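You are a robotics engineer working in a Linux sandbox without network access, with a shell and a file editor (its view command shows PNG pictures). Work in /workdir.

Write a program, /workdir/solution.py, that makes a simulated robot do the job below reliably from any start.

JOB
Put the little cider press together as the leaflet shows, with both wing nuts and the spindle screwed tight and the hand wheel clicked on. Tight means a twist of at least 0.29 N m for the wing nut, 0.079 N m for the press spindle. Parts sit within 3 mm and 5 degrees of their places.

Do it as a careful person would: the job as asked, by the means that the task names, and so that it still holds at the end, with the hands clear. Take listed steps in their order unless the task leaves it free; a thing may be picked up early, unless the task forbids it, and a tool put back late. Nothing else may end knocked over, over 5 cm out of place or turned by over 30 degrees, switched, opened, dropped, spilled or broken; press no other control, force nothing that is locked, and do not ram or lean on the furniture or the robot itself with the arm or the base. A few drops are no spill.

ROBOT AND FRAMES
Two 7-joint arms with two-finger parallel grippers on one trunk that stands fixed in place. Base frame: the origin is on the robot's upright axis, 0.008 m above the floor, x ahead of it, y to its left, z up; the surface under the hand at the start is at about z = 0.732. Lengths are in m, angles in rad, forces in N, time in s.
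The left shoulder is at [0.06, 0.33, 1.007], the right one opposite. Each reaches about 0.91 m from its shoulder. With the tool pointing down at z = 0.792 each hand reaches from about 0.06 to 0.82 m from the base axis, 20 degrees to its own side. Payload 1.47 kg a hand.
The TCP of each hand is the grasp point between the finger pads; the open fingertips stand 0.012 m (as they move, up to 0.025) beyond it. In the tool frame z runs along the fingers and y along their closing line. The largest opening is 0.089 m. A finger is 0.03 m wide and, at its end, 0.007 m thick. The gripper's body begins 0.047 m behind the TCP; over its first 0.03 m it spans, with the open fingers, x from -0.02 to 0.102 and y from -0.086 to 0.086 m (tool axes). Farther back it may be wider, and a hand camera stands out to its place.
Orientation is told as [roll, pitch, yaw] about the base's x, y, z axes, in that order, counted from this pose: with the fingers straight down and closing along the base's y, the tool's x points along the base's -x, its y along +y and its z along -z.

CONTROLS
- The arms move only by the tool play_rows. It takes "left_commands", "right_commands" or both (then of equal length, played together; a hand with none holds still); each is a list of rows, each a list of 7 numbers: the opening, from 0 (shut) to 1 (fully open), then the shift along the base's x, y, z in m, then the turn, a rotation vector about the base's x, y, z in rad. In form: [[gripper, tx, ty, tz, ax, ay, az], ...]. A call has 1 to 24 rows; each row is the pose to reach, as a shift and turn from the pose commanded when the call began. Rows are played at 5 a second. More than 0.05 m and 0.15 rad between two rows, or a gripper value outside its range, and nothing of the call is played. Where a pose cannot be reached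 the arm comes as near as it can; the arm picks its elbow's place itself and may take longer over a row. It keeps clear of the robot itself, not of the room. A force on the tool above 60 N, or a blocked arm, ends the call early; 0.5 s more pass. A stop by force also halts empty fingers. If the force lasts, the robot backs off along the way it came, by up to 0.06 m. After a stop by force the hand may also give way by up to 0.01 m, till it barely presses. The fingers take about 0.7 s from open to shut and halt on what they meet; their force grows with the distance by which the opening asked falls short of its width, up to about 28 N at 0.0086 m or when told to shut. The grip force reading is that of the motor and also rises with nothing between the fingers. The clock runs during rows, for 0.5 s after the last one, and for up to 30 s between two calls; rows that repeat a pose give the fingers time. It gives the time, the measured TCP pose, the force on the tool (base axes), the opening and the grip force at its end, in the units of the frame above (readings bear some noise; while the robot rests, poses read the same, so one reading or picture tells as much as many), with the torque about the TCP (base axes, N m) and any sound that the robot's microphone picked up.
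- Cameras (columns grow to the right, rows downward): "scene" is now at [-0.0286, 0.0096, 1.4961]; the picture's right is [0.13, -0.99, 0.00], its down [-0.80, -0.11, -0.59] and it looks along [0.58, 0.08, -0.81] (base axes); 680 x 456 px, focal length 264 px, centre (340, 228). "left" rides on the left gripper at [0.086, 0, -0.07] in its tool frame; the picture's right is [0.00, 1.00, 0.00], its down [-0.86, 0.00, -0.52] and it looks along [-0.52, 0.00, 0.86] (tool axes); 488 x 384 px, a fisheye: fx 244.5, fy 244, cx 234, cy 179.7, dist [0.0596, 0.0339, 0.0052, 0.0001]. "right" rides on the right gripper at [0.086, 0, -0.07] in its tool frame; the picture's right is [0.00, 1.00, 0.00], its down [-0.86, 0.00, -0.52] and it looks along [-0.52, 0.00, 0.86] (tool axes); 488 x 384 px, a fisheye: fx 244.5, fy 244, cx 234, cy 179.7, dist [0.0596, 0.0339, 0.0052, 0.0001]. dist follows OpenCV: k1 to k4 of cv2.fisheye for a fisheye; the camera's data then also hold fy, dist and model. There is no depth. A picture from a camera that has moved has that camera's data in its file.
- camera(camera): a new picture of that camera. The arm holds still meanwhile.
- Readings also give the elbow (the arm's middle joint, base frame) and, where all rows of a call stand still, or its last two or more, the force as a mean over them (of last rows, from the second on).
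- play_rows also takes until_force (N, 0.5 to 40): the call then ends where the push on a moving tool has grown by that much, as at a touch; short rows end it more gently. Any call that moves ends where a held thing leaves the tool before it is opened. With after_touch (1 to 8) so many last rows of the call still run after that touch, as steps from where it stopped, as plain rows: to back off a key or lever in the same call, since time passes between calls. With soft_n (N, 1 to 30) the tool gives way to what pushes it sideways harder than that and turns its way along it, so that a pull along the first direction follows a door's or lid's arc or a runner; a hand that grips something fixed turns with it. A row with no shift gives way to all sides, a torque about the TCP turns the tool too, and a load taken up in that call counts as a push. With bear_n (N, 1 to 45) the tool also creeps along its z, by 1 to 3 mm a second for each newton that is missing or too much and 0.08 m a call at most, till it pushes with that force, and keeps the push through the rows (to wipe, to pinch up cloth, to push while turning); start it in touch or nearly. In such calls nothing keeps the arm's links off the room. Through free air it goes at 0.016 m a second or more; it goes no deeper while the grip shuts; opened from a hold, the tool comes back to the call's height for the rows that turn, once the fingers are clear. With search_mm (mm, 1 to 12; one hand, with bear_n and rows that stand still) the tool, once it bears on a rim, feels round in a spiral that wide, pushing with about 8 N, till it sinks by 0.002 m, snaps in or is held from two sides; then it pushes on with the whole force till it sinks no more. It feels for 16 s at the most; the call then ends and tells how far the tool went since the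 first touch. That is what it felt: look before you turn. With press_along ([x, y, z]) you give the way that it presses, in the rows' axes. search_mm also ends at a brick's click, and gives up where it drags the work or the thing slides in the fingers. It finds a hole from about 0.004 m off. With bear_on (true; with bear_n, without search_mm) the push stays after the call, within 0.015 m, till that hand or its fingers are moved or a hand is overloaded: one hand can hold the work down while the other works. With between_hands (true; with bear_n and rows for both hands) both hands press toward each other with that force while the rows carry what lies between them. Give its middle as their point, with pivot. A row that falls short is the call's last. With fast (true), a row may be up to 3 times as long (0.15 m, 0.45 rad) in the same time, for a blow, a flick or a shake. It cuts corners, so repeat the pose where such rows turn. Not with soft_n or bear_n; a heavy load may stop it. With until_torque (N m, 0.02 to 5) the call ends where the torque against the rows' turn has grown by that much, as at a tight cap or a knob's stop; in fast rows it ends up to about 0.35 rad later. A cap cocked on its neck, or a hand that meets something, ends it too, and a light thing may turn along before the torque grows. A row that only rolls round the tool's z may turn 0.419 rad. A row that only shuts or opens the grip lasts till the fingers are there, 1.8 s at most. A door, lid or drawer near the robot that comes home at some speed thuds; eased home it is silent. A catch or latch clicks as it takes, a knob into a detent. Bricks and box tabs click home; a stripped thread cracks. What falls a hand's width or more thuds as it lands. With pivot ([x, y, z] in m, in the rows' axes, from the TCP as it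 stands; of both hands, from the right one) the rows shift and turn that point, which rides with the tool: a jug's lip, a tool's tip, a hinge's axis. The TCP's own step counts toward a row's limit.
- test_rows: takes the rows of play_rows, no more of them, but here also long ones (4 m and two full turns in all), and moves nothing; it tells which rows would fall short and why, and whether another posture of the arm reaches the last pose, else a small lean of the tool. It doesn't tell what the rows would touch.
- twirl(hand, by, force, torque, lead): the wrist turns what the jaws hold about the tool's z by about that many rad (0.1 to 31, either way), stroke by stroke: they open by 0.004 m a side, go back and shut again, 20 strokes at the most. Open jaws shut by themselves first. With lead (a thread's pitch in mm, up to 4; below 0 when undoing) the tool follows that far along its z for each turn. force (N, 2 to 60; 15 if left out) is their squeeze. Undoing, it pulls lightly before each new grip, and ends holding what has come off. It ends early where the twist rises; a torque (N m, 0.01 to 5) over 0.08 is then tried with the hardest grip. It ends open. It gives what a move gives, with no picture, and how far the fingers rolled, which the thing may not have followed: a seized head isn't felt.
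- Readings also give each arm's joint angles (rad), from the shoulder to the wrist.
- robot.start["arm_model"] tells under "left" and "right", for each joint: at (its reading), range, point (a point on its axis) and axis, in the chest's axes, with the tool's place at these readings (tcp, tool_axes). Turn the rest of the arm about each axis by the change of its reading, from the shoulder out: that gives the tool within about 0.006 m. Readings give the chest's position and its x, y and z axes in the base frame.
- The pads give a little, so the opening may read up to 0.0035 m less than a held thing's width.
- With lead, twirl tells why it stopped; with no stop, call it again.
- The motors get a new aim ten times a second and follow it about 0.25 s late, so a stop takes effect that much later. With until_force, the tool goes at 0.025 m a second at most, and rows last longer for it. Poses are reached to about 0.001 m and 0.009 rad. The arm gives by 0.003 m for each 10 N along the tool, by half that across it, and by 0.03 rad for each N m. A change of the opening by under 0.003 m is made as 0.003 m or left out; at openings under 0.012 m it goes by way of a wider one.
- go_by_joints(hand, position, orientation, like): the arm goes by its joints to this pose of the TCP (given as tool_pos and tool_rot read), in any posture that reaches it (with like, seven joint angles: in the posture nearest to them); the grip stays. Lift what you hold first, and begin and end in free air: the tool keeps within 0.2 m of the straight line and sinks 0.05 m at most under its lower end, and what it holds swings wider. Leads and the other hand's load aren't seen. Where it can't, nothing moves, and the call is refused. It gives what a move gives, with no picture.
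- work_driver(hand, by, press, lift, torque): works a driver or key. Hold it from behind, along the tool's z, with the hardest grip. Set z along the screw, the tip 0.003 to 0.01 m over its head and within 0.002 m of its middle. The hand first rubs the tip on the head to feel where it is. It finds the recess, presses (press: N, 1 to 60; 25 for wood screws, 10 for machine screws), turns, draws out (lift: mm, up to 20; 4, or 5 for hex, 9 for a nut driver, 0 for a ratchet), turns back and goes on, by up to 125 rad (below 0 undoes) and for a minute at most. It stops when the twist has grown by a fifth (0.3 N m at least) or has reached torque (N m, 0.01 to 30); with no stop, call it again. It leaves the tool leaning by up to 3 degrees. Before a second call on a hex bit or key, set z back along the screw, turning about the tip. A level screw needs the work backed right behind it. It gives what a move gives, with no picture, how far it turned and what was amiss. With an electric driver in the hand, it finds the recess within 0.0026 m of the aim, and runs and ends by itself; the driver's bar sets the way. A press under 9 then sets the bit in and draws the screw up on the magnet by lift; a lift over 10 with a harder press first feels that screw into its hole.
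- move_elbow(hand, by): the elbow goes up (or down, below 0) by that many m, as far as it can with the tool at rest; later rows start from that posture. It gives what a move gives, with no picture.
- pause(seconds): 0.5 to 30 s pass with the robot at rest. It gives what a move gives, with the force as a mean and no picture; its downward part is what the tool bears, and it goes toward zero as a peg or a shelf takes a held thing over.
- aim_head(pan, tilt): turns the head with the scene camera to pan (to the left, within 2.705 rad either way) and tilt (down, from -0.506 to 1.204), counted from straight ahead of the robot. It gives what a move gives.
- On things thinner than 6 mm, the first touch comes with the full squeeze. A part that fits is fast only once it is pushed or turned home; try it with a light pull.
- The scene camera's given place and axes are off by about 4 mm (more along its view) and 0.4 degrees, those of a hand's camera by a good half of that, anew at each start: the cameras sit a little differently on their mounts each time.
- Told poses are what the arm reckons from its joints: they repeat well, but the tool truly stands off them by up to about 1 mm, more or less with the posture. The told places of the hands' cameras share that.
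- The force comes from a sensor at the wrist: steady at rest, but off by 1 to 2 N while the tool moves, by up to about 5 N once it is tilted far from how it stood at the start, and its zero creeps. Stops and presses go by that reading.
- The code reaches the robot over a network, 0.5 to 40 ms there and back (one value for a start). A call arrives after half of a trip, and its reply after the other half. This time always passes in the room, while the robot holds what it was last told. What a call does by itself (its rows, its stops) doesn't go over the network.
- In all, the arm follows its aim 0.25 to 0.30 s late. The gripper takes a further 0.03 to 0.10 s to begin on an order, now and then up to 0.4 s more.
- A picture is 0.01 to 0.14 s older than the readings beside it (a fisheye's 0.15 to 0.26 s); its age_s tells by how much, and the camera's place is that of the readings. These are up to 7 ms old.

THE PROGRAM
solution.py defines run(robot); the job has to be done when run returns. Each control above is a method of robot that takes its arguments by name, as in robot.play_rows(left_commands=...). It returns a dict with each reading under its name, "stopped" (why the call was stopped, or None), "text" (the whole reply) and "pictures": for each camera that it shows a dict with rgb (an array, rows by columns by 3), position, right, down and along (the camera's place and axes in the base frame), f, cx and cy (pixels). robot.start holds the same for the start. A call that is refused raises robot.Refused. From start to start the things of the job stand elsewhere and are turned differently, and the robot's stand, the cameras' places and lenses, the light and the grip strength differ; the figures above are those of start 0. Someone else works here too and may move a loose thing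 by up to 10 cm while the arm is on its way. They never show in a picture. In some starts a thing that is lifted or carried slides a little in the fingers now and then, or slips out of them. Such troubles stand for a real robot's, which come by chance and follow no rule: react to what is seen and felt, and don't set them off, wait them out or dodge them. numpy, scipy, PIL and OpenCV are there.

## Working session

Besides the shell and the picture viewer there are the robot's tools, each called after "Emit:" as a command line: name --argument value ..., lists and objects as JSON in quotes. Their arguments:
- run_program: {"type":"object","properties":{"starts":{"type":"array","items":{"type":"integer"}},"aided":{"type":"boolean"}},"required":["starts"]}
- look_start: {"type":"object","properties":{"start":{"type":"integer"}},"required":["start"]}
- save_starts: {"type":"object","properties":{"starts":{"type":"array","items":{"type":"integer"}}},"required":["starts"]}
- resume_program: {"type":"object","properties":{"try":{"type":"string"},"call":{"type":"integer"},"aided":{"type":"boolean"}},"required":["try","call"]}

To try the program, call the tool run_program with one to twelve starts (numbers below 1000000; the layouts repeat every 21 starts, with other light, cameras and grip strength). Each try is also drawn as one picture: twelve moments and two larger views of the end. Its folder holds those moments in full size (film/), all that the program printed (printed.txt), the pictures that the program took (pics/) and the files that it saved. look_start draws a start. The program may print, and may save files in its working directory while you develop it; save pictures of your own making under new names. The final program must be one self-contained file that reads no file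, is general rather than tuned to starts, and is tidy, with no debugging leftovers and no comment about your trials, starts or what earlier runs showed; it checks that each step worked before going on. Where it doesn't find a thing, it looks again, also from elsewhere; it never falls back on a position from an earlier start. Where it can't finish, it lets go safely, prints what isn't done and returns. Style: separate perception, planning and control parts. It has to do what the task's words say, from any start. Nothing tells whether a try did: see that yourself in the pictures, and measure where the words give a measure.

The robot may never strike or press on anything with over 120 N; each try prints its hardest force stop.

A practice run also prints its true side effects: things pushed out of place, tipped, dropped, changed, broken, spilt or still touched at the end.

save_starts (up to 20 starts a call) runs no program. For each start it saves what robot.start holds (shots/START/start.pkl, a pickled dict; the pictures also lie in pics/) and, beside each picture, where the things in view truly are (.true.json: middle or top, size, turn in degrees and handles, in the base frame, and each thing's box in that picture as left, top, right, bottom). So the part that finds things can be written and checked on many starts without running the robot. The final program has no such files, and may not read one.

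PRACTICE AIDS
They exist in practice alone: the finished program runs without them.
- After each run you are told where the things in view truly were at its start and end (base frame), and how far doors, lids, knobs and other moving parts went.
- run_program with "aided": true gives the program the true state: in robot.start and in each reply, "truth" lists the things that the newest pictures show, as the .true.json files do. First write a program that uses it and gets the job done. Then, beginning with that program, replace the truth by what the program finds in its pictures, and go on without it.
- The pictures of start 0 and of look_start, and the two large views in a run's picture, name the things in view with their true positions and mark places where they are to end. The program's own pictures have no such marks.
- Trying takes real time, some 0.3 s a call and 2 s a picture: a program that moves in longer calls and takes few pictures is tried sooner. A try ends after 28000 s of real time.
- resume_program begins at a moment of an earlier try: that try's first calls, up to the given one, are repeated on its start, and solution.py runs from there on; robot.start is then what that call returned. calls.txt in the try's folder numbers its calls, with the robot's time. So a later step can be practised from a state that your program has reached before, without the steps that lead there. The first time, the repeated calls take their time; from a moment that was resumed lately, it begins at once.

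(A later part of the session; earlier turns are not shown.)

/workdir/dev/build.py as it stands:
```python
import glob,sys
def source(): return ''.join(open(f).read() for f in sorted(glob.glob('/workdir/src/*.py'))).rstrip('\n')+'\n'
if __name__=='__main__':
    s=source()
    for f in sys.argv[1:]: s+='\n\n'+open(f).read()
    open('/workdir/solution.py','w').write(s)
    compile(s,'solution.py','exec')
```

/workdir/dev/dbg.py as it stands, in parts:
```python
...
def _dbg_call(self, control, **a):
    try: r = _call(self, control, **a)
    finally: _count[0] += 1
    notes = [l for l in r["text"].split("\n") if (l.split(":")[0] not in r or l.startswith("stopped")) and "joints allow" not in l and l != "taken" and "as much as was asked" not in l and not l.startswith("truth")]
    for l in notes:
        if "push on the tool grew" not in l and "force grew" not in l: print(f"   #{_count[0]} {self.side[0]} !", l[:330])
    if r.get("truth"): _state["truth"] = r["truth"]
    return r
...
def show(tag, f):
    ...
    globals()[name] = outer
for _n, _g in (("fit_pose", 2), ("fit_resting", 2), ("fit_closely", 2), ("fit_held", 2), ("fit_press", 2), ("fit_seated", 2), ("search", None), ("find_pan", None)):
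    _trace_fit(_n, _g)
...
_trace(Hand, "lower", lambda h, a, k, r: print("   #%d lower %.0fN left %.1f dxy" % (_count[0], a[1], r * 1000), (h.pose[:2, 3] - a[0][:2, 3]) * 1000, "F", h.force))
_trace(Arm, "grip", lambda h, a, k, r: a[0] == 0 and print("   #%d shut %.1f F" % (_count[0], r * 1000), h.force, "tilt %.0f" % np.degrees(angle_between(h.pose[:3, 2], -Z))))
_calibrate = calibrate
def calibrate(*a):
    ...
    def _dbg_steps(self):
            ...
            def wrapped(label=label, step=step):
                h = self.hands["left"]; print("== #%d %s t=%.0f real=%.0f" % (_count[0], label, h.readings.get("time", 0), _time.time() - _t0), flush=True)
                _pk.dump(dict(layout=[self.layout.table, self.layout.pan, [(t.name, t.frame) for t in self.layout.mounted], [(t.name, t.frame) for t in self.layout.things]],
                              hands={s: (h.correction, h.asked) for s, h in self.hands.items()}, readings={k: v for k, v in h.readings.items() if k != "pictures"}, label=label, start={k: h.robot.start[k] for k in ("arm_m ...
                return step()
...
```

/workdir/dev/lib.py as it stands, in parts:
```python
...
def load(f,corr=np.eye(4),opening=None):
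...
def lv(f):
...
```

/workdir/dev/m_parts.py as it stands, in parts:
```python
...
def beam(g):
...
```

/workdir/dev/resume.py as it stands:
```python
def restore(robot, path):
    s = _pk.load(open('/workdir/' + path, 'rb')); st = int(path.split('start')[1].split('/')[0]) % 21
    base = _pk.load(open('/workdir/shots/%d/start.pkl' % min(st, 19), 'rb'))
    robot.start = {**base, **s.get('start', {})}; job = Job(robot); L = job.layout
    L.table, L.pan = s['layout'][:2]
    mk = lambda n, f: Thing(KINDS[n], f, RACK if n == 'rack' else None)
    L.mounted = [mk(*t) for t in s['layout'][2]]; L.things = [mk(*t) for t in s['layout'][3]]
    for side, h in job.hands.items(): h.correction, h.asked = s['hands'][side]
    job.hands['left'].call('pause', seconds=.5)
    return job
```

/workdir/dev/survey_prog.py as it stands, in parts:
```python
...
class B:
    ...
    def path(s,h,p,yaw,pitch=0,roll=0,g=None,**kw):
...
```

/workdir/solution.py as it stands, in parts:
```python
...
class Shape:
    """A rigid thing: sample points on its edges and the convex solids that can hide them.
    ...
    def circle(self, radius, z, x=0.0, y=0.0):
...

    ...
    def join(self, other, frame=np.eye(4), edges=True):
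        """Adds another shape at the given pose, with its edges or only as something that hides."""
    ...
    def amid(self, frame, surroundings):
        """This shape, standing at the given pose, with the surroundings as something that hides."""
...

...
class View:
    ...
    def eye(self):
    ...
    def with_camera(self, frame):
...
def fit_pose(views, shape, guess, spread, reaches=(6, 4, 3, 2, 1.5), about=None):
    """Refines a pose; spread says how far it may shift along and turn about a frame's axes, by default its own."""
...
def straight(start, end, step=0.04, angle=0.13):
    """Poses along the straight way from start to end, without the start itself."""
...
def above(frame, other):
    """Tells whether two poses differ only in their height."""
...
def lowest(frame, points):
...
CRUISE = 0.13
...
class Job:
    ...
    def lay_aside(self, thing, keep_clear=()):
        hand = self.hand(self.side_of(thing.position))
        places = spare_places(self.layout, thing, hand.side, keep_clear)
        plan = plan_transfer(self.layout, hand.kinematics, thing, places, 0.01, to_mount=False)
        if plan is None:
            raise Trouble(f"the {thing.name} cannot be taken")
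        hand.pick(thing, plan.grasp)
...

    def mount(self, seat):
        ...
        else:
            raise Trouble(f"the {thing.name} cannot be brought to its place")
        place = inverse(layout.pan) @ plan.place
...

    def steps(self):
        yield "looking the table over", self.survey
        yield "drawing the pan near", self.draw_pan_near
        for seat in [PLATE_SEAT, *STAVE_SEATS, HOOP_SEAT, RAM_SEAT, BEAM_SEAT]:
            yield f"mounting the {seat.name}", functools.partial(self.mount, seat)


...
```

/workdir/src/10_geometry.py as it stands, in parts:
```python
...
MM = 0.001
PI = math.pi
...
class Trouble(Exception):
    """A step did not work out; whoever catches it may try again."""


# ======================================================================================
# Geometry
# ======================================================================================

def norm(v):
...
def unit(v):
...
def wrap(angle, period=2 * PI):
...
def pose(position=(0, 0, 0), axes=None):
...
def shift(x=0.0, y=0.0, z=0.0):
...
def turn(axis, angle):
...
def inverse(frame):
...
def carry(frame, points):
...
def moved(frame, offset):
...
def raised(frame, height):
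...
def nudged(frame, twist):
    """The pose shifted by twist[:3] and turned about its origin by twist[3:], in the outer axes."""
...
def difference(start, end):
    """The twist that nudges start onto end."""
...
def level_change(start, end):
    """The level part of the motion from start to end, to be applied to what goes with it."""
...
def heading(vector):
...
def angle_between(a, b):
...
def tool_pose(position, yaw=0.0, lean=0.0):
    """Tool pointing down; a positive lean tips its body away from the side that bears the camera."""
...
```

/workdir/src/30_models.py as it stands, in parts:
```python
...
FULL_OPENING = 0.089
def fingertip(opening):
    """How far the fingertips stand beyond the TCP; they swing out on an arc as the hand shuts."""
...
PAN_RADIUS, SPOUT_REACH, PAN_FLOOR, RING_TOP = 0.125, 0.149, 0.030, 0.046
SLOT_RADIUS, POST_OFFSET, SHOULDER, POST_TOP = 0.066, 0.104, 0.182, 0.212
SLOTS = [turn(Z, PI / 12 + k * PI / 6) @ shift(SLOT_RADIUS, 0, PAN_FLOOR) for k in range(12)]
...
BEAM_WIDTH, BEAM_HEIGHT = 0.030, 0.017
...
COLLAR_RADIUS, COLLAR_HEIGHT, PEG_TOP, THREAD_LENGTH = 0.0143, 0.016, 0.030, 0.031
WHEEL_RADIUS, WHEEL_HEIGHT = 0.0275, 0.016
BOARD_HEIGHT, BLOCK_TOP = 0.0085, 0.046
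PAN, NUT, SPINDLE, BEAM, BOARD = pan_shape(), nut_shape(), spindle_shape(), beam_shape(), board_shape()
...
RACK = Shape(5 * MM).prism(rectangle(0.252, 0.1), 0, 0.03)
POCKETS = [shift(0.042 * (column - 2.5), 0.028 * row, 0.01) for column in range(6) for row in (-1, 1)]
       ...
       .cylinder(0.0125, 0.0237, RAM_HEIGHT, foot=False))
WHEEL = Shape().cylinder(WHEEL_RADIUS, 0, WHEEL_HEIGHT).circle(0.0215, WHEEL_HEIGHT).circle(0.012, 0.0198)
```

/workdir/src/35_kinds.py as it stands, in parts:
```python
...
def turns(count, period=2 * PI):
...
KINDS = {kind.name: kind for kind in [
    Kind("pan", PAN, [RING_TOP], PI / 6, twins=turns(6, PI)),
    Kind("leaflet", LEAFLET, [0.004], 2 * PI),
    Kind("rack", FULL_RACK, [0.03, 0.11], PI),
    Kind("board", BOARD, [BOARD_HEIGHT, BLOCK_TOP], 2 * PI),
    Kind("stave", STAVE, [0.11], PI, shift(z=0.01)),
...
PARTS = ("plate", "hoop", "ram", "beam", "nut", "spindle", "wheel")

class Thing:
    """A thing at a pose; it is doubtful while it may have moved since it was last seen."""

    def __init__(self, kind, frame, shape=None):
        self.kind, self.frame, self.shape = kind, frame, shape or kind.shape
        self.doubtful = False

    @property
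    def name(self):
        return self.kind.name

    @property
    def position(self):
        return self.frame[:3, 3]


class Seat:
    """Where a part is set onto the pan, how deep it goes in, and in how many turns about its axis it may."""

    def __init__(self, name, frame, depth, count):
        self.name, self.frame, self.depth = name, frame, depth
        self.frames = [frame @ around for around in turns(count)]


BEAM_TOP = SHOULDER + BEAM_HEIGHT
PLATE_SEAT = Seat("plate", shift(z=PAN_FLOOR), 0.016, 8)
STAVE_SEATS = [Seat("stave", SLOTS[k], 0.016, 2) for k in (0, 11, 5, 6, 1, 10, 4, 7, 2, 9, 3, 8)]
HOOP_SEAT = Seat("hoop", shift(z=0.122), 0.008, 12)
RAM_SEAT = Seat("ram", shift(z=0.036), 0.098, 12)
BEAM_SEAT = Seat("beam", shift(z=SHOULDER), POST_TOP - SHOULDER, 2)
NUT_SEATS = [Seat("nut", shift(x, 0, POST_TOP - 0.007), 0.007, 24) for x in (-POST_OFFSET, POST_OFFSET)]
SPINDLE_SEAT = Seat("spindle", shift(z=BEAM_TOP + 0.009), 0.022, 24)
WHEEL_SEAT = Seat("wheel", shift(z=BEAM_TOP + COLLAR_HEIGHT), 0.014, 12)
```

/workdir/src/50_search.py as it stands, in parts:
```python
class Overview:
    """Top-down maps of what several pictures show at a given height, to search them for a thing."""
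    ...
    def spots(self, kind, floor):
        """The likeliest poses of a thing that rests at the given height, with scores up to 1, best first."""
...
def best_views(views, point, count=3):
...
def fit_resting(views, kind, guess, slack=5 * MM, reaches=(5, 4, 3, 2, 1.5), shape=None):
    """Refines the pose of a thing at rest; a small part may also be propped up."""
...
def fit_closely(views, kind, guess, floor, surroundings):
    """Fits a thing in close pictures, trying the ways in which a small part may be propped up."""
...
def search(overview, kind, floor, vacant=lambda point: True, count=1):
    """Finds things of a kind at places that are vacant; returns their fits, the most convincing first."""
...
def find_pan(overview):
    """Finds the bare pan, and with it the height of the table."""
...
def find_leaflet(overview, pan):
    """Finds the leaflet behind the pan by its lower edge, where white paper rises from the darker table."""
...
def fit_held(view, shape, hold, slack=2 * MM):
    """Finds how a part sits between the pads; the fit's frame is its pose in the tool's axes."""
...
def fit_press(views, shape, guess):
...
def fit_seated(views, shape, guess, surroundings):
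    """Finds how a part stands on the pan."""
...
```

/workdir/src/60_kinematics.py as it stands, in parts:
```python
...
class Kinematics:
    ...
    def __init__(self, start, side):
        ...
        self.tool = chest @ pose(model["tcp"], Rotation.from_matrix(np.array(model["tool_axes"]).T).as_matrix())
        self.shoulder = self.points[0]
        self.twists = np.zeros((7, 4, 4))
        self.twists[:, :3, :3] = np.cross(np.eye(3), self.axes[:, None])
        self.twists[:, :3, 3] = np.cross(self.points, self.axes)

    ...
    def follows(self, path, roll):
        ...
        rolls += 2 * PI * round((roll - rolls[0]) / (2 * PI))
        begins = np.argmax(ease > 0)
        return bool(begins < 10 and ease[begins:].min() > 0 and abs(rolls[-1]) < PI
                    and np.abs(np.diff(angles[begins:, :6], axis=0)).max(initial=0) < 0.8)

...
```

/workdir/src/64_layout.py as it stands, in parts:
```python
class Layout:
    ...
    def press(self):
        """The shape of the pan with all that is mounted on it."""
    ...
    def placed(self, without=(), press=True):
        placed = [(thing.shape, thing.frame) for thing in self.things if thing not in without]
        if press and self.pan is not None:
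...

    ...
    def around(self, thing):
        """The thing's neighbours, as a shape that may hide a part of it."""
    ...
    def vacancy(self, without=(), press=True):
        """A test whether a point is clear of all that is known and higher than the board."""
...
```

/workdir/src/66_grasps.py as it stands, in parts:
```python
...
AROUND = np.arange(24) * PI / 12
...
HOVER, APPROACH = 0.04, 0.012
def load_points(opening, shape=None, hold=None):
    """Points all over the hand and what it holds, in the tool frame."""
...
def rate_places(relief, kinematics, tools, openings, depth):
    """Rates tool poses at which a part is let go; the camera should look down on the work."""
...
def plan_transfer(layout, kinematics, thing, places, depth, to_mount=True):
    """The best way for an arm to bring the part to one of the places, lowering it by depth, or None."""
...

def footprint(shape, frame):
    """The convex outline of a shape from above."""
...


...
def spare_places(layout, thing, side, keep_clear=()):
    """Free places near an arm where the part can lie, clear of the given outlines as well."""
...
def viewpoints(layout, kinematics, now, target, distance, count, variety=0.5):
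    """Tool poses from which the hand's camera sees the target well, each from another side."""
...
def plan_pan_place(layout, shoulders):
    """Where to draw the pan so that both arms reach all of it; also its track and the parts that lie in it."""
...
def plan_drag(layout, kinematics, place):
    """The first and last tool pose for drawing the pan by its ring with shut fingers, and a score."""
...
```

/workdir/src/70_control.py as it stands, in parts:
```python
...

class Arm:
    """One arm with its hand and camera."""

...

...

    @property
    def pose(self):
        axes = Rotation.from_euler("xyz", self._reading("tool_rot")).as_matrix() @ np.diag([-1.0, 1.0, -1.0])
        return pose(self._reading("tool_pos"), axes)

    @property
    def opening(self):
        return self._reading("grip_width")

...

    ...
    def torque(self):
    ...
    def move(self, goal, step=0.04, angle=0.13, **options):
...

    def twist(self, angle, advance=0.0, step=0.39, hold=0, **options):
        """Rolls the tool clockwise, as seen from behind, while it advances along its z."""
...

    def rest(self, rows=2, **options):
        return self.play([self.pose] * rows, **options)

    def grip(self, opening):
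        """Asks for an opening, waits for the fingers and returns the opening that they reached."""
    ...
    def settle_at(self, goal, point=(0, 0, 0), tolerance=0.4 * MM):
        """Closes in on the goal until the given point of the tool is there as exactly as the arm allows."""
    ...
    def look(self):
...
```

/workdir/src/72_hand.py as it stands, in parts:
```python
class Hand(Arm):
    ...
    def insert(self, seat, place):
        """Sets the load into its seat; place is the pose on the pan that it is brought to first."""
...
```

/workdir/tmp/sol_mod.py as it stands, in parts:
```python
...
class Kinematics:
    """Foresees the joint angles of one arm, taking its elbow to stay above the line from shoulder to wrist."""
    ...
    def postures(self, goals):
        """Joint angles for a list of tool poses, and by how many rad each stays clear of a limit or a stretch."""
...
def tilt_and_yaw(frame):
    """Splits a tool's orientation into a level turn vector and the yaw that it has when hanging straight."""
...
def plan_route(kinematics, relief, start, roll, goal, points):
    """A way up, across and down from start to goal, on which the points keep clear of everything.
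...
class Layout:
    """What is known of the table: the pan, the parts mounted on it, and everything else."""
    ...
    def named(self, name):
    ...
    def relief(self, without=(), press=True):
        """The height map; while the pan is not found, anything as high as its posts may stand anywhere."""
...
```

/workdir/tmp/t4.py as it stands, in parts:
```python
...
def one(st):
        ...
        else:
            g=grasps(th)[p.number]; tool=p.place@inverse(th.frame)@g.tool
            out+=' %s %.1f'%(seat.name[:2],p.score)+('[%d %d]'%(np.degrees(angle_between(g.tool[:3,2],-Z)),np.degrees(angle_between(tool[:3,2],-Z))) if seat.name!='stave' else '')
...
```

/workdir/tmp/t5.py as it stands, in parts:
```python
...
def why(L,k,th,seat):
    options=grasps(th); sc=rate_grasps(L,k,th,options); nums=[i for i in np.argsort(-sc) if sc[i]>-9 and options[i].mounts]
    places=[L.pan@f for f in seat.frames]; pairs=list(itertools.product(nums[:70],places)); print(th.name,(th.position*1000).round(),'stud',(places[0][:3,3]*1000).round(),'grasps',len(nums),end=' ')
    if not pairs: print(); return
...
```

```bash
cd /workdir && grep "^strokes" runs/022_start0/printed.txt | cut -c1-260; sed -n '/== spindle/,/== wheel/p' runs/022_start0/printed.txt | grep -v "shut 28\|curve\|strokes" | cut -c1-170 | head -12; ls runs/022_start0/state*; cat >> dev/lib.py <<'EOF'
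def state(path):
    s=pickle.load(open('/workdir/runs/'+path,'rb')); L=Layout(); L.table,L.pan=s['layout'][:2]
    mk=lambda n,f: Thing(KINDS[n],f,RACK if n=='rack' else None)
    L.mounted=[mk(*t[:2]) for t in s['layout'][2]]; L.things=[mk(*t[:2]) for t in s['layout'][3]]
    return L,{h:Kinematics(s['start'],h) for h in ('left','right')},s
EOF
cat > tmp/t6.py <<'EOF'
import sys; sys.path.insert(0,'/workdir/tmp')
from v import *
L,K,s=state('022_start0/state0050.pk'); k=K['right']
for seat in (BEAM_SEAT,*NUT_SEATS,SPINDLE_SEAT):
    th=L.named(seat.name)[0]; L.things.remove(th); L.mounted.append(Thing(th.kind,seat.frame))
now=lv('runs/022_start0/v0447r.pkl').tool; a,e=k.postures([now]); print(now,a,e)
w=L.named('wheel')[0]; print(w.position)
for g in viewpoints(L,k,now,w.position,.19,2):
    print(g[:3,3],tilt_and_yaw(g),k.postures([g]))
    try: plan_route(k,L.relief(),now,a[0,6],g,load_points(.042)); print('ok')
    except Trouble: print('no')
EOF
python3 tmp/t6.py
```

```text
strokes 13 -0.01/-0.1 0.03/0.5 0.00/0.1 0.00/0.5 -0.01/0.2 0.03/0.2 0.00/2.4 0.02/2.8 -0.02/0.3 0.00/0.0 -0.02/0.1 0.05/3.0 -0.11/0.0
strokes 13 0.04/-1.4 -0.03/-0.5 0.03/-1.1 0.04/-1.2 0.03/2.1 0.03/1.6 0.00/-1.0 -0.02/-1.3 -0.01/-1.3 0.01/-1.6 0.02/-1.6 0.05/-0.7 -0.08/-1.6
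strokes 12 0.00/0.4 -0.01/0.0 0.00/2.5 0.00/1.3 0.00/0.1 0.02/3.2 -0.01/0.4 0.01/0.2 0.00/0.2 0.02/0.2 0.00/0.0 -0.07/0.2
== spindle # [324]
   fit_closely spindle v0329r v0333r sup 0.43 n 341 at [431.5 -92.3 747.1] d [-0.5 -1.4 -0.4] [-1.2 -4.2  1.8]
   fit_resting spindle v0337r sup 0.39 n 166 at [431.4 -92.9 747.1] d [-0.1 -0.6  0. ] [0.6 2.2 0.7]
   #339 lower 5N left -0.2 dxy [-0.4 -0.4] F [0.1 1.6 0.1]
   fit_held  v0343r sup 0.53 n 119 at [-8.6 -0.2 12.5] d [-0.8  0.2  0.8] [ 0.  -0.  -0.2]
   fit_press  v0343r sup 0.46 n 96 at [522.8  65.  729.5] d [ 0.2  0.2 -0. ] [ 0.   0.  -0.9]
   #347 lower 5N left 6.9 dxy [ 1.7 -0.2] F [ 1.8  2.9 -1.8]
   fit_seated  v0350r sup 0.65 n 132 at [524.2  64.9 940.8] d [-0.2  0.2 -3.6] [ 0.1 -0.   0. ]
   fit_seated  v0353r sup 0.53 n 150 at [524.7  64.6 940.6] d [ 0.5 -0.3 -0.2] [-0.  -0.1 -0. ]
part [524.7  64.6 940.6] x [440. 898.   4.] z [  -6.   -2. 1000.] sup 0.53 n 150
   #354 lower 4N left -0.2 dxy [0.5 0.1] F [-0.1  1.7  0.6]
   #403 r ! stopped in row 21 (right hand): the torque grew by the amount asked; the commanded pose is now the measured one
runs/022_start0/state0000.pk
runs/022_start0/state0020.pk
runs/022_start0/state0050.pk
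[[-0.65 -0.76  0.    0.52]
 [-0.76  0.65 -0.    0.07]
 [-0.   -0.   -1.    1.01]
 [ 0.    0.    0.    1.  ]] [[ 0.71  0.48  0.    1.27 -0.    1.38  2.98]] [-0.08]
[ 0.71 -0.36  0.73]
[ 0.71 -0.32  0.82] (array([-0.4,  0. ,  0. ]), 1.5707963267948966) (array([[ 0.15,  0.84,  0.  ,  1.26, -0.44,  1.15,  1.92]]), array([0.68]))
no
[ 0.72 -0.37  0.83] (array([0., 0., 0.]), -0.7853981633974485) (array([[-0.06,  0.8 ,  0.  ,  1.27, -0.  ,  1.08, -2.42]]), array([0.49]))
ok
```

```bash
cd /workdir
python3 - <<'EOF'
def sub(f,a,b,n=1):
    s=open(f).read(); assert s.count(a)>=1,(f,a); open(f,'w').write(s.replace(a,b) if n==0 else s.replace(a,b,n))
s=open('src/35_kinds.py').read()
s=s[:s.index('class Thing:')]+'''class Thing:
    """A thing at a pose. It is doubtful until it has been seen from close by, and lost if it is not there."""

    def __init__(self, kind, frame, shape=None):
        self.kind, self.frame, self.shape = kind, frame, shape or kind.shape
        self.doubtful, self.lost = kind.name in PARTS, False

    @property
    def name(self):
        return self.kind.name

    @property
    def position(self):
        return self.frame[:3, 3]


class Seat:
    """Where a part comes to rest on the pan, and in how many turns about its axis it may.

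    The hand guides it in by depth; it then lets go, and the part sinks the last bit, its fall, alone.
    """

    def __init__(self, name, frame, count, depth, fall=0.0):
        self.name, self.frame, self.depth, self.fall = name, frame, depth, fall
        self.places = [raised(frame, fall) @ around for around in turns(count)]


class Thread:
    """How a part is screwed home.

    It has count grips of the given width all round, and the fingers clear it at the given opening.
    A twist over onset shows that it has run down; it is then tightened with the full twist.
    """

    def __init__(self, width, opening, count, onset, twist):
        self.width, self.opening, self.count, self.onset, self.twist = width, opening, count, onset, twist


BEAM_TOP = SHOULDER + BEAM_HEIGHT
PLATE_SEAT = Seat("plate", shift(z=PAN_FLOOR), 8, 0.016)
STAVE_SEATS = [Seat("stave", SLOTS[k], 2, 0.016) for k in (0, 11, 5, 6, 1, 10, 4, 7, 2, 9, 3, 8)]
HOOP_SEAT = Seat("hoop", shift(z=0.112), 12, 0.008, fall=0.01)
RAM_SEAT = Seat("ram", shift(z=0.036), 12, 0.098)
BEAM_SEAT = Seat("beam", shift(z=SHOULDER), 2, POST_TOP - SHOULDER)
NUT_SEATS = [Seat("nut", shift(x, 0, POST_TOP - 0.007), 24, 0.007) for x in (-POST_OFFSET, POST_OFFSET)]
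SPINDLE_SEAT = Seat("spindle", shift(z=BEAM_TOP + 0.01), 24, 0.021)
WHEEL_SEAT = Seat("wheel", shift(z=BEAM_TOP + COLLAR_HEIGHT), 12, 0.014)
THREADS = {"nut": Thread(0.018, 0.058, 2, 0.15, 0.42), "spindle": Thread(0.0288, 0.042, 24, 0.08, 0.2)}


'''
open('src/35_kinds.py','w').write(s)
k='src/60_kinematics.py'
sub(k,'''        self.shoulder = self.points[0]
''','''        self.shoulder = self.points[0]
        self.roll_sense = np.sign(self.axes[6] @ self.tool[:3, 2])
''')
sub(k,'''        begins = np.argmax(ease > 0)
        return bool(begins < 10 and ease[begins:].min() > 0 and''','''        easy = ease > np.clip(ease[0] - 0.02, -0.14, 0)
        begins = np.argmax(easy)
        return bool(begins < 10 and easy[begins:].all() and''')
sub('src/64_layout.py','for thing in self.things if thing not in without]','for thing in self.things if thing not in without and not thing.lost]')
c='src/70_control.py'
s=open(c).read(); a=s.index('    def twist('); b=s.index('    def rest(')
s=s[:a]+'''    def twist(self, angle, sink=0.0, hold=0, **options):
        """Turns the tool clockwise about the upright while it sinks, then holds it for so many rows."""
        count = math.ceil(angle / 0.148)
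        poses = [nudged(self.pose, np.array([0, 0, -sink, 0, 0, -angle]) * (i + 1) / count) for i in range(count)]
        return self.play(poses + poses[-1:] * hold, **options)

'''+s[b:]
s=s.replace('''    @property
    def force(self):''','''    @property
    def roll_left(self):
        """How far the tool can still turn clockwise, as seen from behind."""
        return ROLL_LIMIT - self.kinematics.roll_sense * self.roll

    @property
    def force(self):''')
s=s.replace('class Arm:','ROLL_LIMIT = 2.95\n\n\nclass Arm:')
open(c,'w').write(s)
g='src/66_grasps.py'
sub(g,'''def footprint(''','''def plan_turning(kinematics, part, height, thread):
    """The best upright tool pose for screwing a part home with the fingertips at the height, and its score."""
    centre = (*part[:2, 3], height + fingertip(thread.width))
    tools = [tool_pose(centre, heading(around[:3, 0]) + heading(part[:3, 0])) for around in turns(thread.count)]
    angles, ease = kinematics.postures(tools)
    scores = np.where(ease > 0, np.minimum(ease, 0.5) - 0.1 * np.abs(kinematics.roll_sense * angles[:, 6] + PI / 2), -99)
    return tools[int(np.argmax(scores))], scores.max()


def footprint(''')
EOF
cat > src/72_hand.py <<'EOF'
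class Hand(Arm):
    """An arm that knows the table, and what it holds."""

    def __init__(self, robot, side, readings, layout):
        super().__init__(robot, side, readings)
        self.layout = layout
        self.load = None
        self.grasp = None
        sign = 1 if side == "left" else -1
        self.parking = tool_pose((0.33, sign * 0.56, 1.06), PI + sign * 0.7)
        self.junction = tool_pose((0.42, sign * 0.3, 1.1), PI)

    def points(self):
        if self.load is None:
            return load_points(self.asked)
        return load_points(self.grasp.width, self.load.shape, self.load.frame)

    def play(self, poses, **options):
        reply = super().play(poses, **options)
        if self.load is not None and (self.opening < self.grasp.width / 2 or "left the tool" in str(reply["stopped"])):
            thing, self.load = self.load, None
            thing.frame, thing.lost = self.pose @ thing.frame, True
            self.layout.things.append(thing)
            raise Trouble(f"the {thing.name} has slipped out of the fingers")
        return reply

    def is_near(self, goal):
        twist = difference(self.pose, goal)
        return norm(twist[:3]) < 5 * MM and norm(twist[3:]) < 0.04

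    def route(self, goal):
        """A free way to the goal, if need be by way of the junction."""
        plan = functools.partial(plan_route, self.kinematics, self.layout.relief(), points=self.points())
        try:
            return plan(self.pose, self.roll, goal)
        except Trouble:
            roll = self.kinematics.postures([self.junction])[0][0, 6]
            return plan(self.pose, self.roll, self.junction) + plan(self.junction, roll, goal)

    def travel(self, goal, opening=None):
        """Goes to the goal clear of everything, feeling its way once it is down among the loose things."""
        if opening is not None:
            self.asked = min(self.asked, opening)
        for _ in range(3):
            points, path = self.points(), self.route(goal)
            brisk = list(path)
            while len(brisk) > 1 and above(brisk[-2], goal) and lowest(brisk[-1], points) < self.layout.table + CRUISE - 0.02:
                brisk.pop()
            reply = self.play(brisk + brisk[-1:])
            if not reply["stopped"] and len(brisk) < len(path) and self.is_near(brisk[-1]):
                reply = self.move(goal, 0.02, until_force=7)
            if reply["stopped"]:
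                raise Surprise(f"the {self.side} arm was stopped: {reply['stopped']}")
            if self.is_near(goal):
                break
        else:
            raise Trouble(f"the {self.side} arm falls short")
        if opening is not None and opening > self.asked:
            self.grip(opening)

    def rise(self, height, step=0.02):
        self.play(straight(self.pose, raised(self.pose, height), step) + [raised(self.pose, height)])

    def lower(self, goal, force, beyond=0.0):
        """Feels its way down to the goal, or so far beyond it, and returns how far above the goal it stopped."""
        self.move(raised(goal, -beyond), 2.5 * MM, until_force=force)
        return self.pose[2, 3] - goal[2, 3]

    def park(self):
        if not self.is_near(self.parking):
            self.travel(self.parking)

    def look_at(self, target, distance, count, variety=0.5):
        """Pictures of the target from several sides."""
        views = []
        for goal in viewpoints(self.layout, self.kinematics, self.pose, target, distance, count + 2, variety):
            if len(views) < count and self.can_reach(goal):
                self.travel(goal, None if self.load else FULL_OPENING)
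                views.append(self.look())
        if not views:
            raise Trouble(f"the {self.side} camera finds no place to look from")
        return views

    def can_reach(self, goal):
        try:
            return bool(self.route(goal))
        except Trouble:
            return False

    def pick(self, thing, grasp):
        """Takes the thing, after a last look from right above."""
        self.travel(raised(grasp.tool, HOVER), grasp.opening)
        thing.doubtful = True
        shape = thing.shape.amid(thing.frame, self.layout.around(thing))
        fit = fit_resting([self.look()], thing.kind, thing.frame, 1.5 * MM, (6, 4, 3, 2, 1.5), shape)
        if fit.support < 0.25:
            raise Trouble(f"the {thing.name} is not where it was")
        goal = level_change(thing.frame, fit.frame) @ grasp.tool
        thing.frame = fit.frame
        self.settle_at(raised(goal, HOVER - 0.012), tolerance=0.8 * MM)
        if self.lower(goal, 5) > 2 * MM:
            raise Surprise(f"the fingers met something on their way to the {thing.name}")
        self.settle_at(goal, tolerance=0.9 * MM)
        if abs(self.grip(0) - grasp.width) > 4 * MM:
            self.grip(grasp.opening)
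            raise Trouble(f"the fingers did not get hold of the {thing.name}")
        self.layout.things.remove(thing)
        thing.frame = inverse(self.pose) @ thing.frame
        self.load, self.grasp = thing, grasp
        self.rise(HOVER - 0.01)

    def release(self):
        """Lets go of the load, rises clear of it and returns it at the pose where it was left."""
        thing, self.load = self.load, None
        thing.frame = self.pose @ thing.frame
        self.layout.things.append(thing)
        self.grip(self.grasp.release)
        self.rise(HOVER)
        return thing

    def check_hold(self):
        """Looks how the load now sits in the fingers, and returns the picture."""
        view = self.look()
        fit = fit_held(view, self.load.shape, self.load.frame)
        if fit.support > 0.25:
            self.load.frame = fit.frame
        return view

    def set_down(self, place):
        self.travel(raised(place @ inverse(self.load.frame), 0.02))
        self.check_hold()
        self.lower(place @ inverse(self.load.frame), 3, 8 * MM)
        self.release()

    def insert(self, seat, place):
        """Guides the load into its seat; place is the pose on the pan at which it is to be let go."""
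        layout = self.layout
        self.travel(raised(layout.pan @ place @ inverse(self.load.frame), seat.depth + APPROACH))
        for _ in range(4):
            view = self.check_hold()
            hidden = layout.press().join(self.load.shape, inverse(layout.pan) @ view.tool @ self.load.frame, edges=False)
            fit = fit_press([view], hidden, layout.pan)
            if fit.support < 0.25:
                raise Surprise("the pan is not where it was")
            layout.pan = fit.frame
            goal = layout.pan @ place @ inverse(self.load.frame)
            self.settle_at(raised(goal, seat.depth + 4 * MM), self.load.position)
            enough = min(seat.depth / 2, 6 * MM)
            if self.lower(goal, 5, 0.02) > enough:
                self.rest(8, bear_n=10, search_mm=4, press_along=[0, 0, -1])
            if self.pose[2, 3] - goal[2, 3] <= enough:
                return
            self.move(raised(goal, seat.depth + APPROACH), 0.01)
        raise Trouble(f"the {self.load.name} does not go in")

    def screw_tight(self, part, tool):
        """Screws the part, which stands under the tool pose, home by half turns until it is tight."""
        thread = THREADS[part.name]
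        if self.lower(tool, 4) > 2 * MM:
            raise Trouble(f"the fingers do not get down around the {part.name}")
        self.settle_at(tool)
        for _ in range(24):
            zero = self.torque[2]
            if abs(self.grip(0) - thread.width) > 4 * MM:
                self.grip(thread.opening)
                raise Trouble(f"the fingers did not get hold of the {part.name}")
            reply = self.twist(min(PI, self.roll_left), MM, until_torque=thread.onset)
            tight = bool(reply["stopped"]) and self.tighten(zero + thread.twist)
            self.grip(thread.opening)
            if tight:
                return self.rise(HOVER)
            self.wind_back(tool[:3, 3])
        raise Trouble(f"the {part.name} does not get tight")

    def tighten(self, twist):
        """Turns on in small steps and tells whether the twist was reached."""
        for _ in range(min(30, int(self.roll_left / 0.035))):
            self.twist(0.035, hold=2)
            if self.torque[2] >= twist:
                return True
        return False

    def wind_back(self, centre):
        """Turns the open hand back by half a turn, if the wrist has the room for it."""
        yaw, angle = tilt_and_yaw(self.pose)[1], PI * (self.roll_left + PI < 2 * ROLL_LIMIT)
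        self.play([tool_pose(centre, yaw + angle * min(i / 8, 1)) for i in range(1, 10)], fast=True)

    def press_on(self, top, force):
        """Presses down on a point with shut fingers; returns the last reply's text and how far they went."""
        tools = [tool_pose(top + Z * fingertip(0), yaw) for yaw in AROUND]
        scores = rate_places(self.layout.relief(), self.kinematics, [raised(tool, 0.01) for tool in tools], [0] * len(tools), 0)
        tool = tools[int(np.argmax(scores - [norm(difference(self.pose, tool)[3:]) for tool in tools]))]
        self.travel(raised(tool, 0.02), 0)
        self.lower(tool, 3, 0.01)
        reply = self.rest(12, bear_n=force)
        self.rise(HOVER)
        return reply["text"]


EOF
cat > src/78_lookout.py <<'EOF'
SURVEY = {"right": [(0.45, -0.36, 0.0), (0.68, -0.33, 0.0), (0.64, -0.1, 0.3), (0.42, -0.08, 0.3)],
          "left": [(0.45, 0.5, 0.0), (0.66, 0.36, 0.0), (0.45, 0.25, 0.0)]}


class Crew:
    """Both hands, one of them at work at a time, and the ways in which they look for things."""

    def __init__(self, robot):
        self.layout, readings = Layout(), dict(robot.start)
        self.hands = {side: Hand(robot, side, readings, self.layout) for side in ("left", "right")}

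    def hand(self, side):
        """The hand of that side, with the other one out of its way."""
        self.hands["left" if side == "right" else "right"].park()
        return self.hands[side]

    def sides_for(self, position):
        return ("left", "right") if position[1] > 0 else ("right", "left")

    def look_at(self, target, distance, count):
        return self.hand(self.sides_for(target)[0]).look_at(target, distance, count)

    def overview(self):
        """Looks the whole table over; at first this also shows roughly how the cameras sit."""
        views = []
        for side, stations in SURVEY.items():
            hand, own = self.hand(side), []
            for goal in filter(hand.can_reach, (tool_pose((x, y, 1.02), PI + yaw, 0.54) for x, y, yaw in stations)):
                hand.travel(goal, FULL_OPENING)
                own.append(hand.look())
            correction = calibrate(own)[0] if own and self.layout.pan is None else np.eye(4)
            hand.correction = hand.correction @ correction
            views += [view.with_camera(view.frame @ correction) for view in own]
        return Overview(views, (0.18, -0.62), (1.0, 0.8), 2 * MM)

    def survey(self):
        """Finds everything on the table for the first time."""
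        layout, overview = self.layout, self.overview()
        fit = find_pan(overview)
        if fit.support < 0.4:
            raise Trouble("the pan is not to be seen")
        layout.pan, layout.table = fit.frame, fit.frame[2, 3]
        layout.things = [Thing(KINDS["leaflet"], find_leaflet(overview, layout.pan))]
        for name in ("rack", "board", "hoop", "ram", "plate", "beam", "wheel", "spindle", "nut", "nut"):
            frame = search(overview, KINDS[name], layout.table, layout.vacancy())[0].frame
            layout.things.append(Thing(KINDS[name], frame, RACK if name == "rack" else None))
            if name == "rack":
                layout.things += [Thing(KINDS["stave"], frame @ pocket) for pocket in POCKETS]

    def take_stock(self):
        """Looks the table over again and follows whatever has moved."""
        layout, overview = self.layout, self.overview()
        layout.pan = find_press(overview, layout.press(), layout.pan).frame
        for thing in layout.things:
            if thing.name in PARTS + ("board",) and not thing.lost:
                views, shape = best_views(overview.views, thing.position), thing.shape.amid(thing.frame, layout.around(thing))
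                if fit_resting(views, thing.kind, thing.frame, shape=shape).support < 0.28:
                    thing.frame = search(overview, thing.kind, layout.table, layout.vacancy([thing]))[0].frame
                    thing.doubtful = True

    def inspect(self, thing):
        """Looks at a thing from close by and tells whether it is there."""
        layout = self.layout
        views = self.look_at(thing.position, 0.19 if thing.kind.tint else 0.26, 2)
        fit = fit_closely(views, thing.kind, thing.frame, layout.table, layout.around(thing))
        thing.lost = fit.support < 0.3
        if not thing.lost:
            thing.frame, thing.doubtful = fit.frame, False
        return not thing.lost

    def locate(self, thing):
        """Makes sure of where a thing is. If it is gone, searches around its place and then all over the table."""
        if not thing.lost and (not thing.doubtful or self.inspect(thing)):
            return
        layout, last = self.layout, thing.frame
        centre = np.array([*last[:2, 3], layout.table])
        for everywhere in (False, True):
            overview = self.overview() if everywhere else Overview(
                self.look_at(centre, 0.3, 3), centre[:2] - 0.18, centre[:2] + 0.18, 2 * MM)
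            for fit in search(overview, thing.kind, layout.table, layout.vacancy([thing]))[:2]:
                thing.frame, thing.lost = fit.frame, False
                if fit.support > 0.22 and self.inspect(thing):
                    return
                thing.frame, thing.lost = last, True
        raise Trouble(f"the {thing.name} is not to be found")

    def gauge(self):
        """Finds exactly how both cameras sit and where the bare pan stands."""
        layout = self.layout
        for side in ("right", "left"):
            hand = self.hand(side)
            views = hand.look_at(layout.pan[:3, 3] + Z * RING_TOP, 0.25, 4, 3)
            rough = fit_pose(views, PAN, layout.pan, [8 * MM, 8 * MM, MM, 0, 0, 0.06], (14, 10, 6, 4, 3)).frame
            correction = calibrate(views, rough)[0]
            views = [view.with_camera(view.frame @ correction) for view in views]
            fit = fit_pose(views, PAN, rough, [2 * MM, 2 * MM, 2 * MM, 0, 0, 0.02], (4, 3, 2, 1.5))
            if fit.support < 0.45:
                raise Surprise("the pan is not where it should be")
            hand.correction = hand.correction @ correction
            layout.pan, layout.table = fit.frame, fit.frame[2, 3]


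EOF
cat > src/80_job.py <<'EOF'
# ======================================================================================
# The job
# ======================================================================================

class Job(Crew):
    """The steps of the leaflet."""

    def draw_pan_near(self):
        """Draws the pan to where both arms reach all of it, clearing its track first."""
        layout = self.layout
        place, track, blockers = plan_pan_place(layout, [hand.kinematics.shoulder for hand in self.hands.values()])
        for thing in blockers:
            self.locate(thing)
            self.lay_aside(thing, [track])
        plans = {side: plan_drag(layout, hand.kinematics, place) for side, hand in self.hands.items()}
        side = max(plans, key=lambda side: plans[side][0])
        if norm(place - layout.pan) > 0 and plans[side][0] > -9:
            self.hand(side).drag_pan(*plans[side][1:], place)
        self.gauge()

    def plan(self, thing, places_for, depth, to_mount=True):
        """A hand and its plan to bring the thing to one of the places for its side, or None."""
        for side in self.sides_for(thing.position):
            plan = plan_transfer(self.layout, self.hands[side].kinematics, thing, places_for(side), depth, to_mount)
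            if plan:
                return self.hand(side), plan
        return None, None

    def lay_aside(self, thing, keep_clear=()):
        hand, plan = self.plan(thing, lambda side: spare_places(self.layout, thing, side, keep_clear), 0.01, False)
        if plan is None:
            raise Surprise(f"the {thing.name} cannot be taken")
        hand.pick(thing, plan.grasp)
        hand.set_down(plan.place)

    def fetch(self, seat):
        """Takes a part for the seat; returns the hand and the pose on the pan to which it can bring the part."""
        layout = self.layout
        shoulders = [hand.kinematics.shoulder for hand in self.hands.values()]
        thing = min(layout.named(seat.name),
                    key=lambda thing: min(norm(thing.position - shoulder) for shoulder in shoulders) - thing.lost)
        for _ in range(3):
            self.locate(thing)
            hand, plan = self.plan(thing, lambda side: [layout.pan @ place for place in seat.places], seat.depth)
            if plan:
                place = inverse(layout.pan) @ plan.place
                hand.pick(thing, plan.grasp)
                return hand, place
            self.lay_aside(thing)
        raise Trouble(f"the {thing.name} cannot be brought to its place")

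    def mount(self, seat):
        """Sets a part into its seat and sees that it sits there."""
        layout = self.layout
        hand, place = self.fetch(seat)
        hand.insert(seat, place)
        thing = hand.release()
        expected = raised(thing.frame, -seat.fall)
        fit = fit_seated([hand.look()], thing.shape, expected, layout.around(thing))
        if not is_seated(fit, layout.pan @ seat.frame):
            fit = fit_seated(hand.look_at(expected[:3, 3], 0.2, 2), thing.shape, expected, layout.around(thing))
        if not is_seated(fit, layout.pan @ seat.frame):
            thing.frame, thing.lost = fit.frame, fit.support < 0.3
            raise Trouble(f"the {thing.name} does not sit in its place")
        layout.things.remove(thing)
        thing.frame = inverse(layout.pan) @ fit.frame
        layout.mounted.append(thing)

    def screw_tight(self):
        """Screws the part that was mounted last down onto the beam."""
        layout, part = self.layout, self.layout.mounted[-1]
        thread, height = THREADS[part.name], layout.table + BEAM_TOP + 4 * MM
        frame = layout.pan @ part.frame
        side = max(self.hands, key=lambda side: plan_turning(self.hands[side].kinematics, frame, height, thread)[1]
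                   - 0.15 * self.hands[side].is_near(self.hands[side].parking))
        hand = self.hand(side)
        hand.travel(raised(plan_turning(hand.kinematics, frame, height, thread)[0], HOVER + 0.01), thread.opening)
        fit = fit_screw([hand.look()], part.shape, frame)
        if fit.support < 0.3:
            raise Surprise(f"the {part.name} is not where it was")
        tool = plan_turning(hand.kinematics, fit.frame, height, thread)[0]
        hand.travel(raised(tool, HOVER))
        hand.screw_tight(part, tool)
        fit = fit_screw([hand.look()], part.shape, pose((*tool[:2, 3], layout.table + BEAM_TOP)))
        part.frame = inverse(layout.pan) @ fit.frame
        if fit.support < 0.3 or abs(part.position[2] - BEAM_TOP) > 3.5 * MM:
            raise Trouble(f"the {part.name} is tight but not down on the beam")

    def click_wheel_on(self):
        layout, wheel = self.layout, self.layout.mounted[-1]
        top = carry(layout.pan @ wheel.frame, Z * WHEEL_HUB)
        text = self.hand("right").press_on(top, 45)
        print(text)

    def steps(self):
        yield "looking the table over", self.survey
        yield "drawing the pan near", self.draw_pan_near
        for seat in [PLATE_SEAT, *STAVE_SEATS, HOOP_SEAT, RAM_SEAT, BEAM_SEAT, *NUT_SEATS, SPINDLE_SEAT, WHEEL_SEAT]:
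            yield f"mounting the {seat.name}", functools.partial(self.mount, seat)
            if seat.name in THREADS:
                yield f"screwing the {seat.name} tight", self.screw_tight
        yield "clicking the wheel on", self.click_wheel_on

    def put_back(self, hand):
        """Lays the hand's load onto a free place."""
        load, layout = hand.load, self.layout
        places = spare_places(layout, load, hand.side)
        tools = [place @ inverse(load.frame) for place in places]
        scores = rate_places(layout.relief(), hand.kinematics, tools, [hand.grasp.release] * len(tools), 0.01)
        for best in np.argsort(-scores):
            if scores[best] > -9 and hand.can_reach(raised(tools[best], 0.02)):
                return hand.set_down(places[best])
        raise Trouble(f"there is no place to lay the {load.name} down")

    def recover(self, trouble):
        """Empties the hands and, after a surprise, looks again at everything."""
        for hand in self.hands.values():
            if lowest(hand.pose, hand.points()) < self.layout.table + 0.25:
                hand.rise(HOVER)
            if hand.load is not None:
                self.put_back(hand)
        if isinstance(trouble, Surprise) and self.layout.things:
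            self.take_stock()

    def persist(self, step, attempts=6):
        """Does a step, trying again after a trouble; tells whether it is done."""
        trouble = None
        for _ in range(attempts):
            try:
                if trouble is not None:
                    self.recover(trouble)
                step()
                return True
            except Trouble as new_trouble:
                print(f"Trouble: {new_trouble}.")
                trouble = new_trouble
        return False

    def withdraw(self):
        self.recover(None)
        for hand in self.hands.values():
            hand.park()


def run(robot):
    job = Job(robot)
    steps = list(job.steps())
    while steps and job.persist(steps[0][1]):
        steps.pop(0)
    if not job.persist(job.withdraw):
        print("The hands could not be withdrawn.")
    if steps:
        print("Not done: " + "; ".join(dict.fromkeys(label for label, _ in steps)) + ".")
    else:
        print("The cider press is put together.")
EOF
python3 - <<'EOF'
def sub(f,a,b,n=1):
    s=open(f).read(); assert s.count(a)>=1,(f,a); open(f,'w').write(s.replace(a,b) if n==0 else s.replace(a,b,n))
import glob
f=glob.glob('src/0*')+['src/10_geometry.py']
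sub(f[0],'''may try again."""
''','''may try again."""


class Surprise(Trouble):
    """A trouble which suggests that things no longer stand as they were seen."""
''')
sub('src/30_models.py','WHEEL_RADIUS, WHEEL_HEIGHT = 0.0275, 0.016','WHEEL_RADIUS, WHEEL_HEIGHT, WHEEL_HUB = 0.0275, 0.016, 0.0198')
sub('src/30_models.py','circle(0.012, 0.0198)','circle(0.012, WHEEL_HUB)')
sub('src/72_hand.py','''    def screw_tight(self''','''    def drag_pan(self, first, last, place):
        """Draws the pan to the place with shut fingers inside its ring, from the first tool pose to the last."""
        self.travel(first, 0)
        self.move(last, 0.008, bear_n=3)
        self.layout.pan = moved(place, (self.pose - last)[:3, 3] * (1, 1, 0))
        self.move(moved(self.pose, 0.02 * unit(first[:3, 3] - last[:3, 3]) + 0.004 * Z), 0.01)

    def screw_tight(self''')
s=open('src/50_search.py').read().rstrip('\n')+'''


def fit_screw(views, shape, guess):
    """Finds how a nut or the spindle stands, however it is turned."""
    return max((fit_seated(views, shape, guess @ around, Shape()) for around in turns(16 if shape is NUT else 1, PI)),
               key=lambda fit: fit.support)


def is_seated(fit, seat):
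    miss = fit.frame[:3, 3] - seat[:3, 3]
    return (fit.support > 0.3 and norm(miss[:2]) < 4.5 * MM and abs(miss[2]) < 3.5 * MM
            and angle_between(fit.frame[:3, 2], Z) < 0.09)


def find_press(overview, shape, last):
    """Finds the pan again with what is mounted on it, taking it to have turned by less than a right angle."""
    guesses = [last]
    for _, spot in overview.spots(KINDS["pan"], last[2, 3])[:2]:
        swing = [wrap(heading((spot @ twin)[:3, 0]) - heading(last[:3, 0]), PI) for twin in KINDS["pan"].twins]
        guesses += [pose(spot[:3, 3], (last @ turn(Z, angle))[:3, :3]) for angle in swing]
    spread = [5 * MM, 5 * MM, 0.5 * MM, 0, 0, 0.05]
    return max((fit_pose(best_views(overview.views, guess[:3, 3]), shape, guess, spread) for guess in guesses),
               key=lambda fit: fit.support)


'''
open('src/50_search.py','w').write(s)
sub('dev/dbg.py','("fit_seated", 2),','("fit_seated", 2), ("fit_screw", 2), ("find_press", 2),')
sub('dev/dbg.py','a[0] == 0 and print(','a[0] == 0 and not _state.get("screwing") and print(')
sub('dev/dbg.py','_calibrate = calibrate','''_screw, _twist = Hand.screw_tight, Arm.twist
def _dbg_screw(self, *a):
    _state["screwing"] = log = []
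    log.append("")
    try: return _screw(self, *a)
    finally: print("   twists", *log, "tilt %.1f" % np.degrees(angle_between(self.pose[:3, 2], -Z))); _state["screwing"] = None
def _dbg_twist(self, angle, *a, **k):
    r = _twist(self, angle, *a, **k); _state.get("screwing", []).append(("S" if angle > .1 else "") + "%.0f" % (self.torque[2] * 100)); return r
Hand.screw_tight, Arm.twist = _dbg_screw, _dbg_twist
_calibrate = calibrate''')
sub('dev/dbg.py','[(t.name, t.frame) for t in self.layout.things]','[(t.name, t.frame, t.doubtful, t.lost) for t in self.layout.things]')
sub('dev/dbg.py','and "force grew" not in l','and "force grew" not in l and "torque grew" not in l')
s=open('dev/resume.py').read().replace("mk = lambda n, f: Thing(KINDS[n], f, RACK if n == 'rack' else None)","""def mk(n, f, *flags):
        t = Thing(KINDS[n], f, RACK if n == 'rack' else None)
        if flags: t.doubtful, t.lost = flags
        return t""")
open('dev/resume.py','w').write(s)
EOF
cat > tmp/x4.py <<'EOF'
SKIP=('plate','stave','hoop','ram','nut')
def _click(job):
    L=job.layout; h=job.hand('right'); f=L.pan@L.mounted[-1].frame; show('wheel',f); print('rel',f[2,3]-L.table)
    g=tool_pose(f[:3,3]+Z*(.02+fingertip(0)),tilt_and_yaw(h.pose)[1]); h.travel(raised(g,.02),0); h.lower(g,3,.01); z0=h.pose[2,3]
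    for F in (5,10,15,20,25,30,35,40,45):
        r=h.rest(6,bear_n=F); print(F,'dz %.1f'%((h.pose[2,3]-z0)*1000),h.force,[k for k in r if 'sound' in k])
    h.rise(.04); h.grip(.089); vs=h.look_at(f[:3,3],.17,3); ft=fit_seated(vs,WHEEL,L.pan@WHEEL_SEAT.frame,Shape()); show('wheel',ft); print('rel',ft.frame[2,3]-L.table)
Job.click_wheel_on=_click
EOF
python3 dev/build.py dev/dbg.py tmp/x4.py; python3 -m pyflakes solution.py 2>&1 | head; sed -i 's/L.pan@f for f in seat.frames/L.pan@f for f in seat.places/; s/g=grasps(th)\[p.number\]/g=p.grasp/' tmp/t4.py tmp/t5.py
```

```text
python3.13: No module named pyflakes
```

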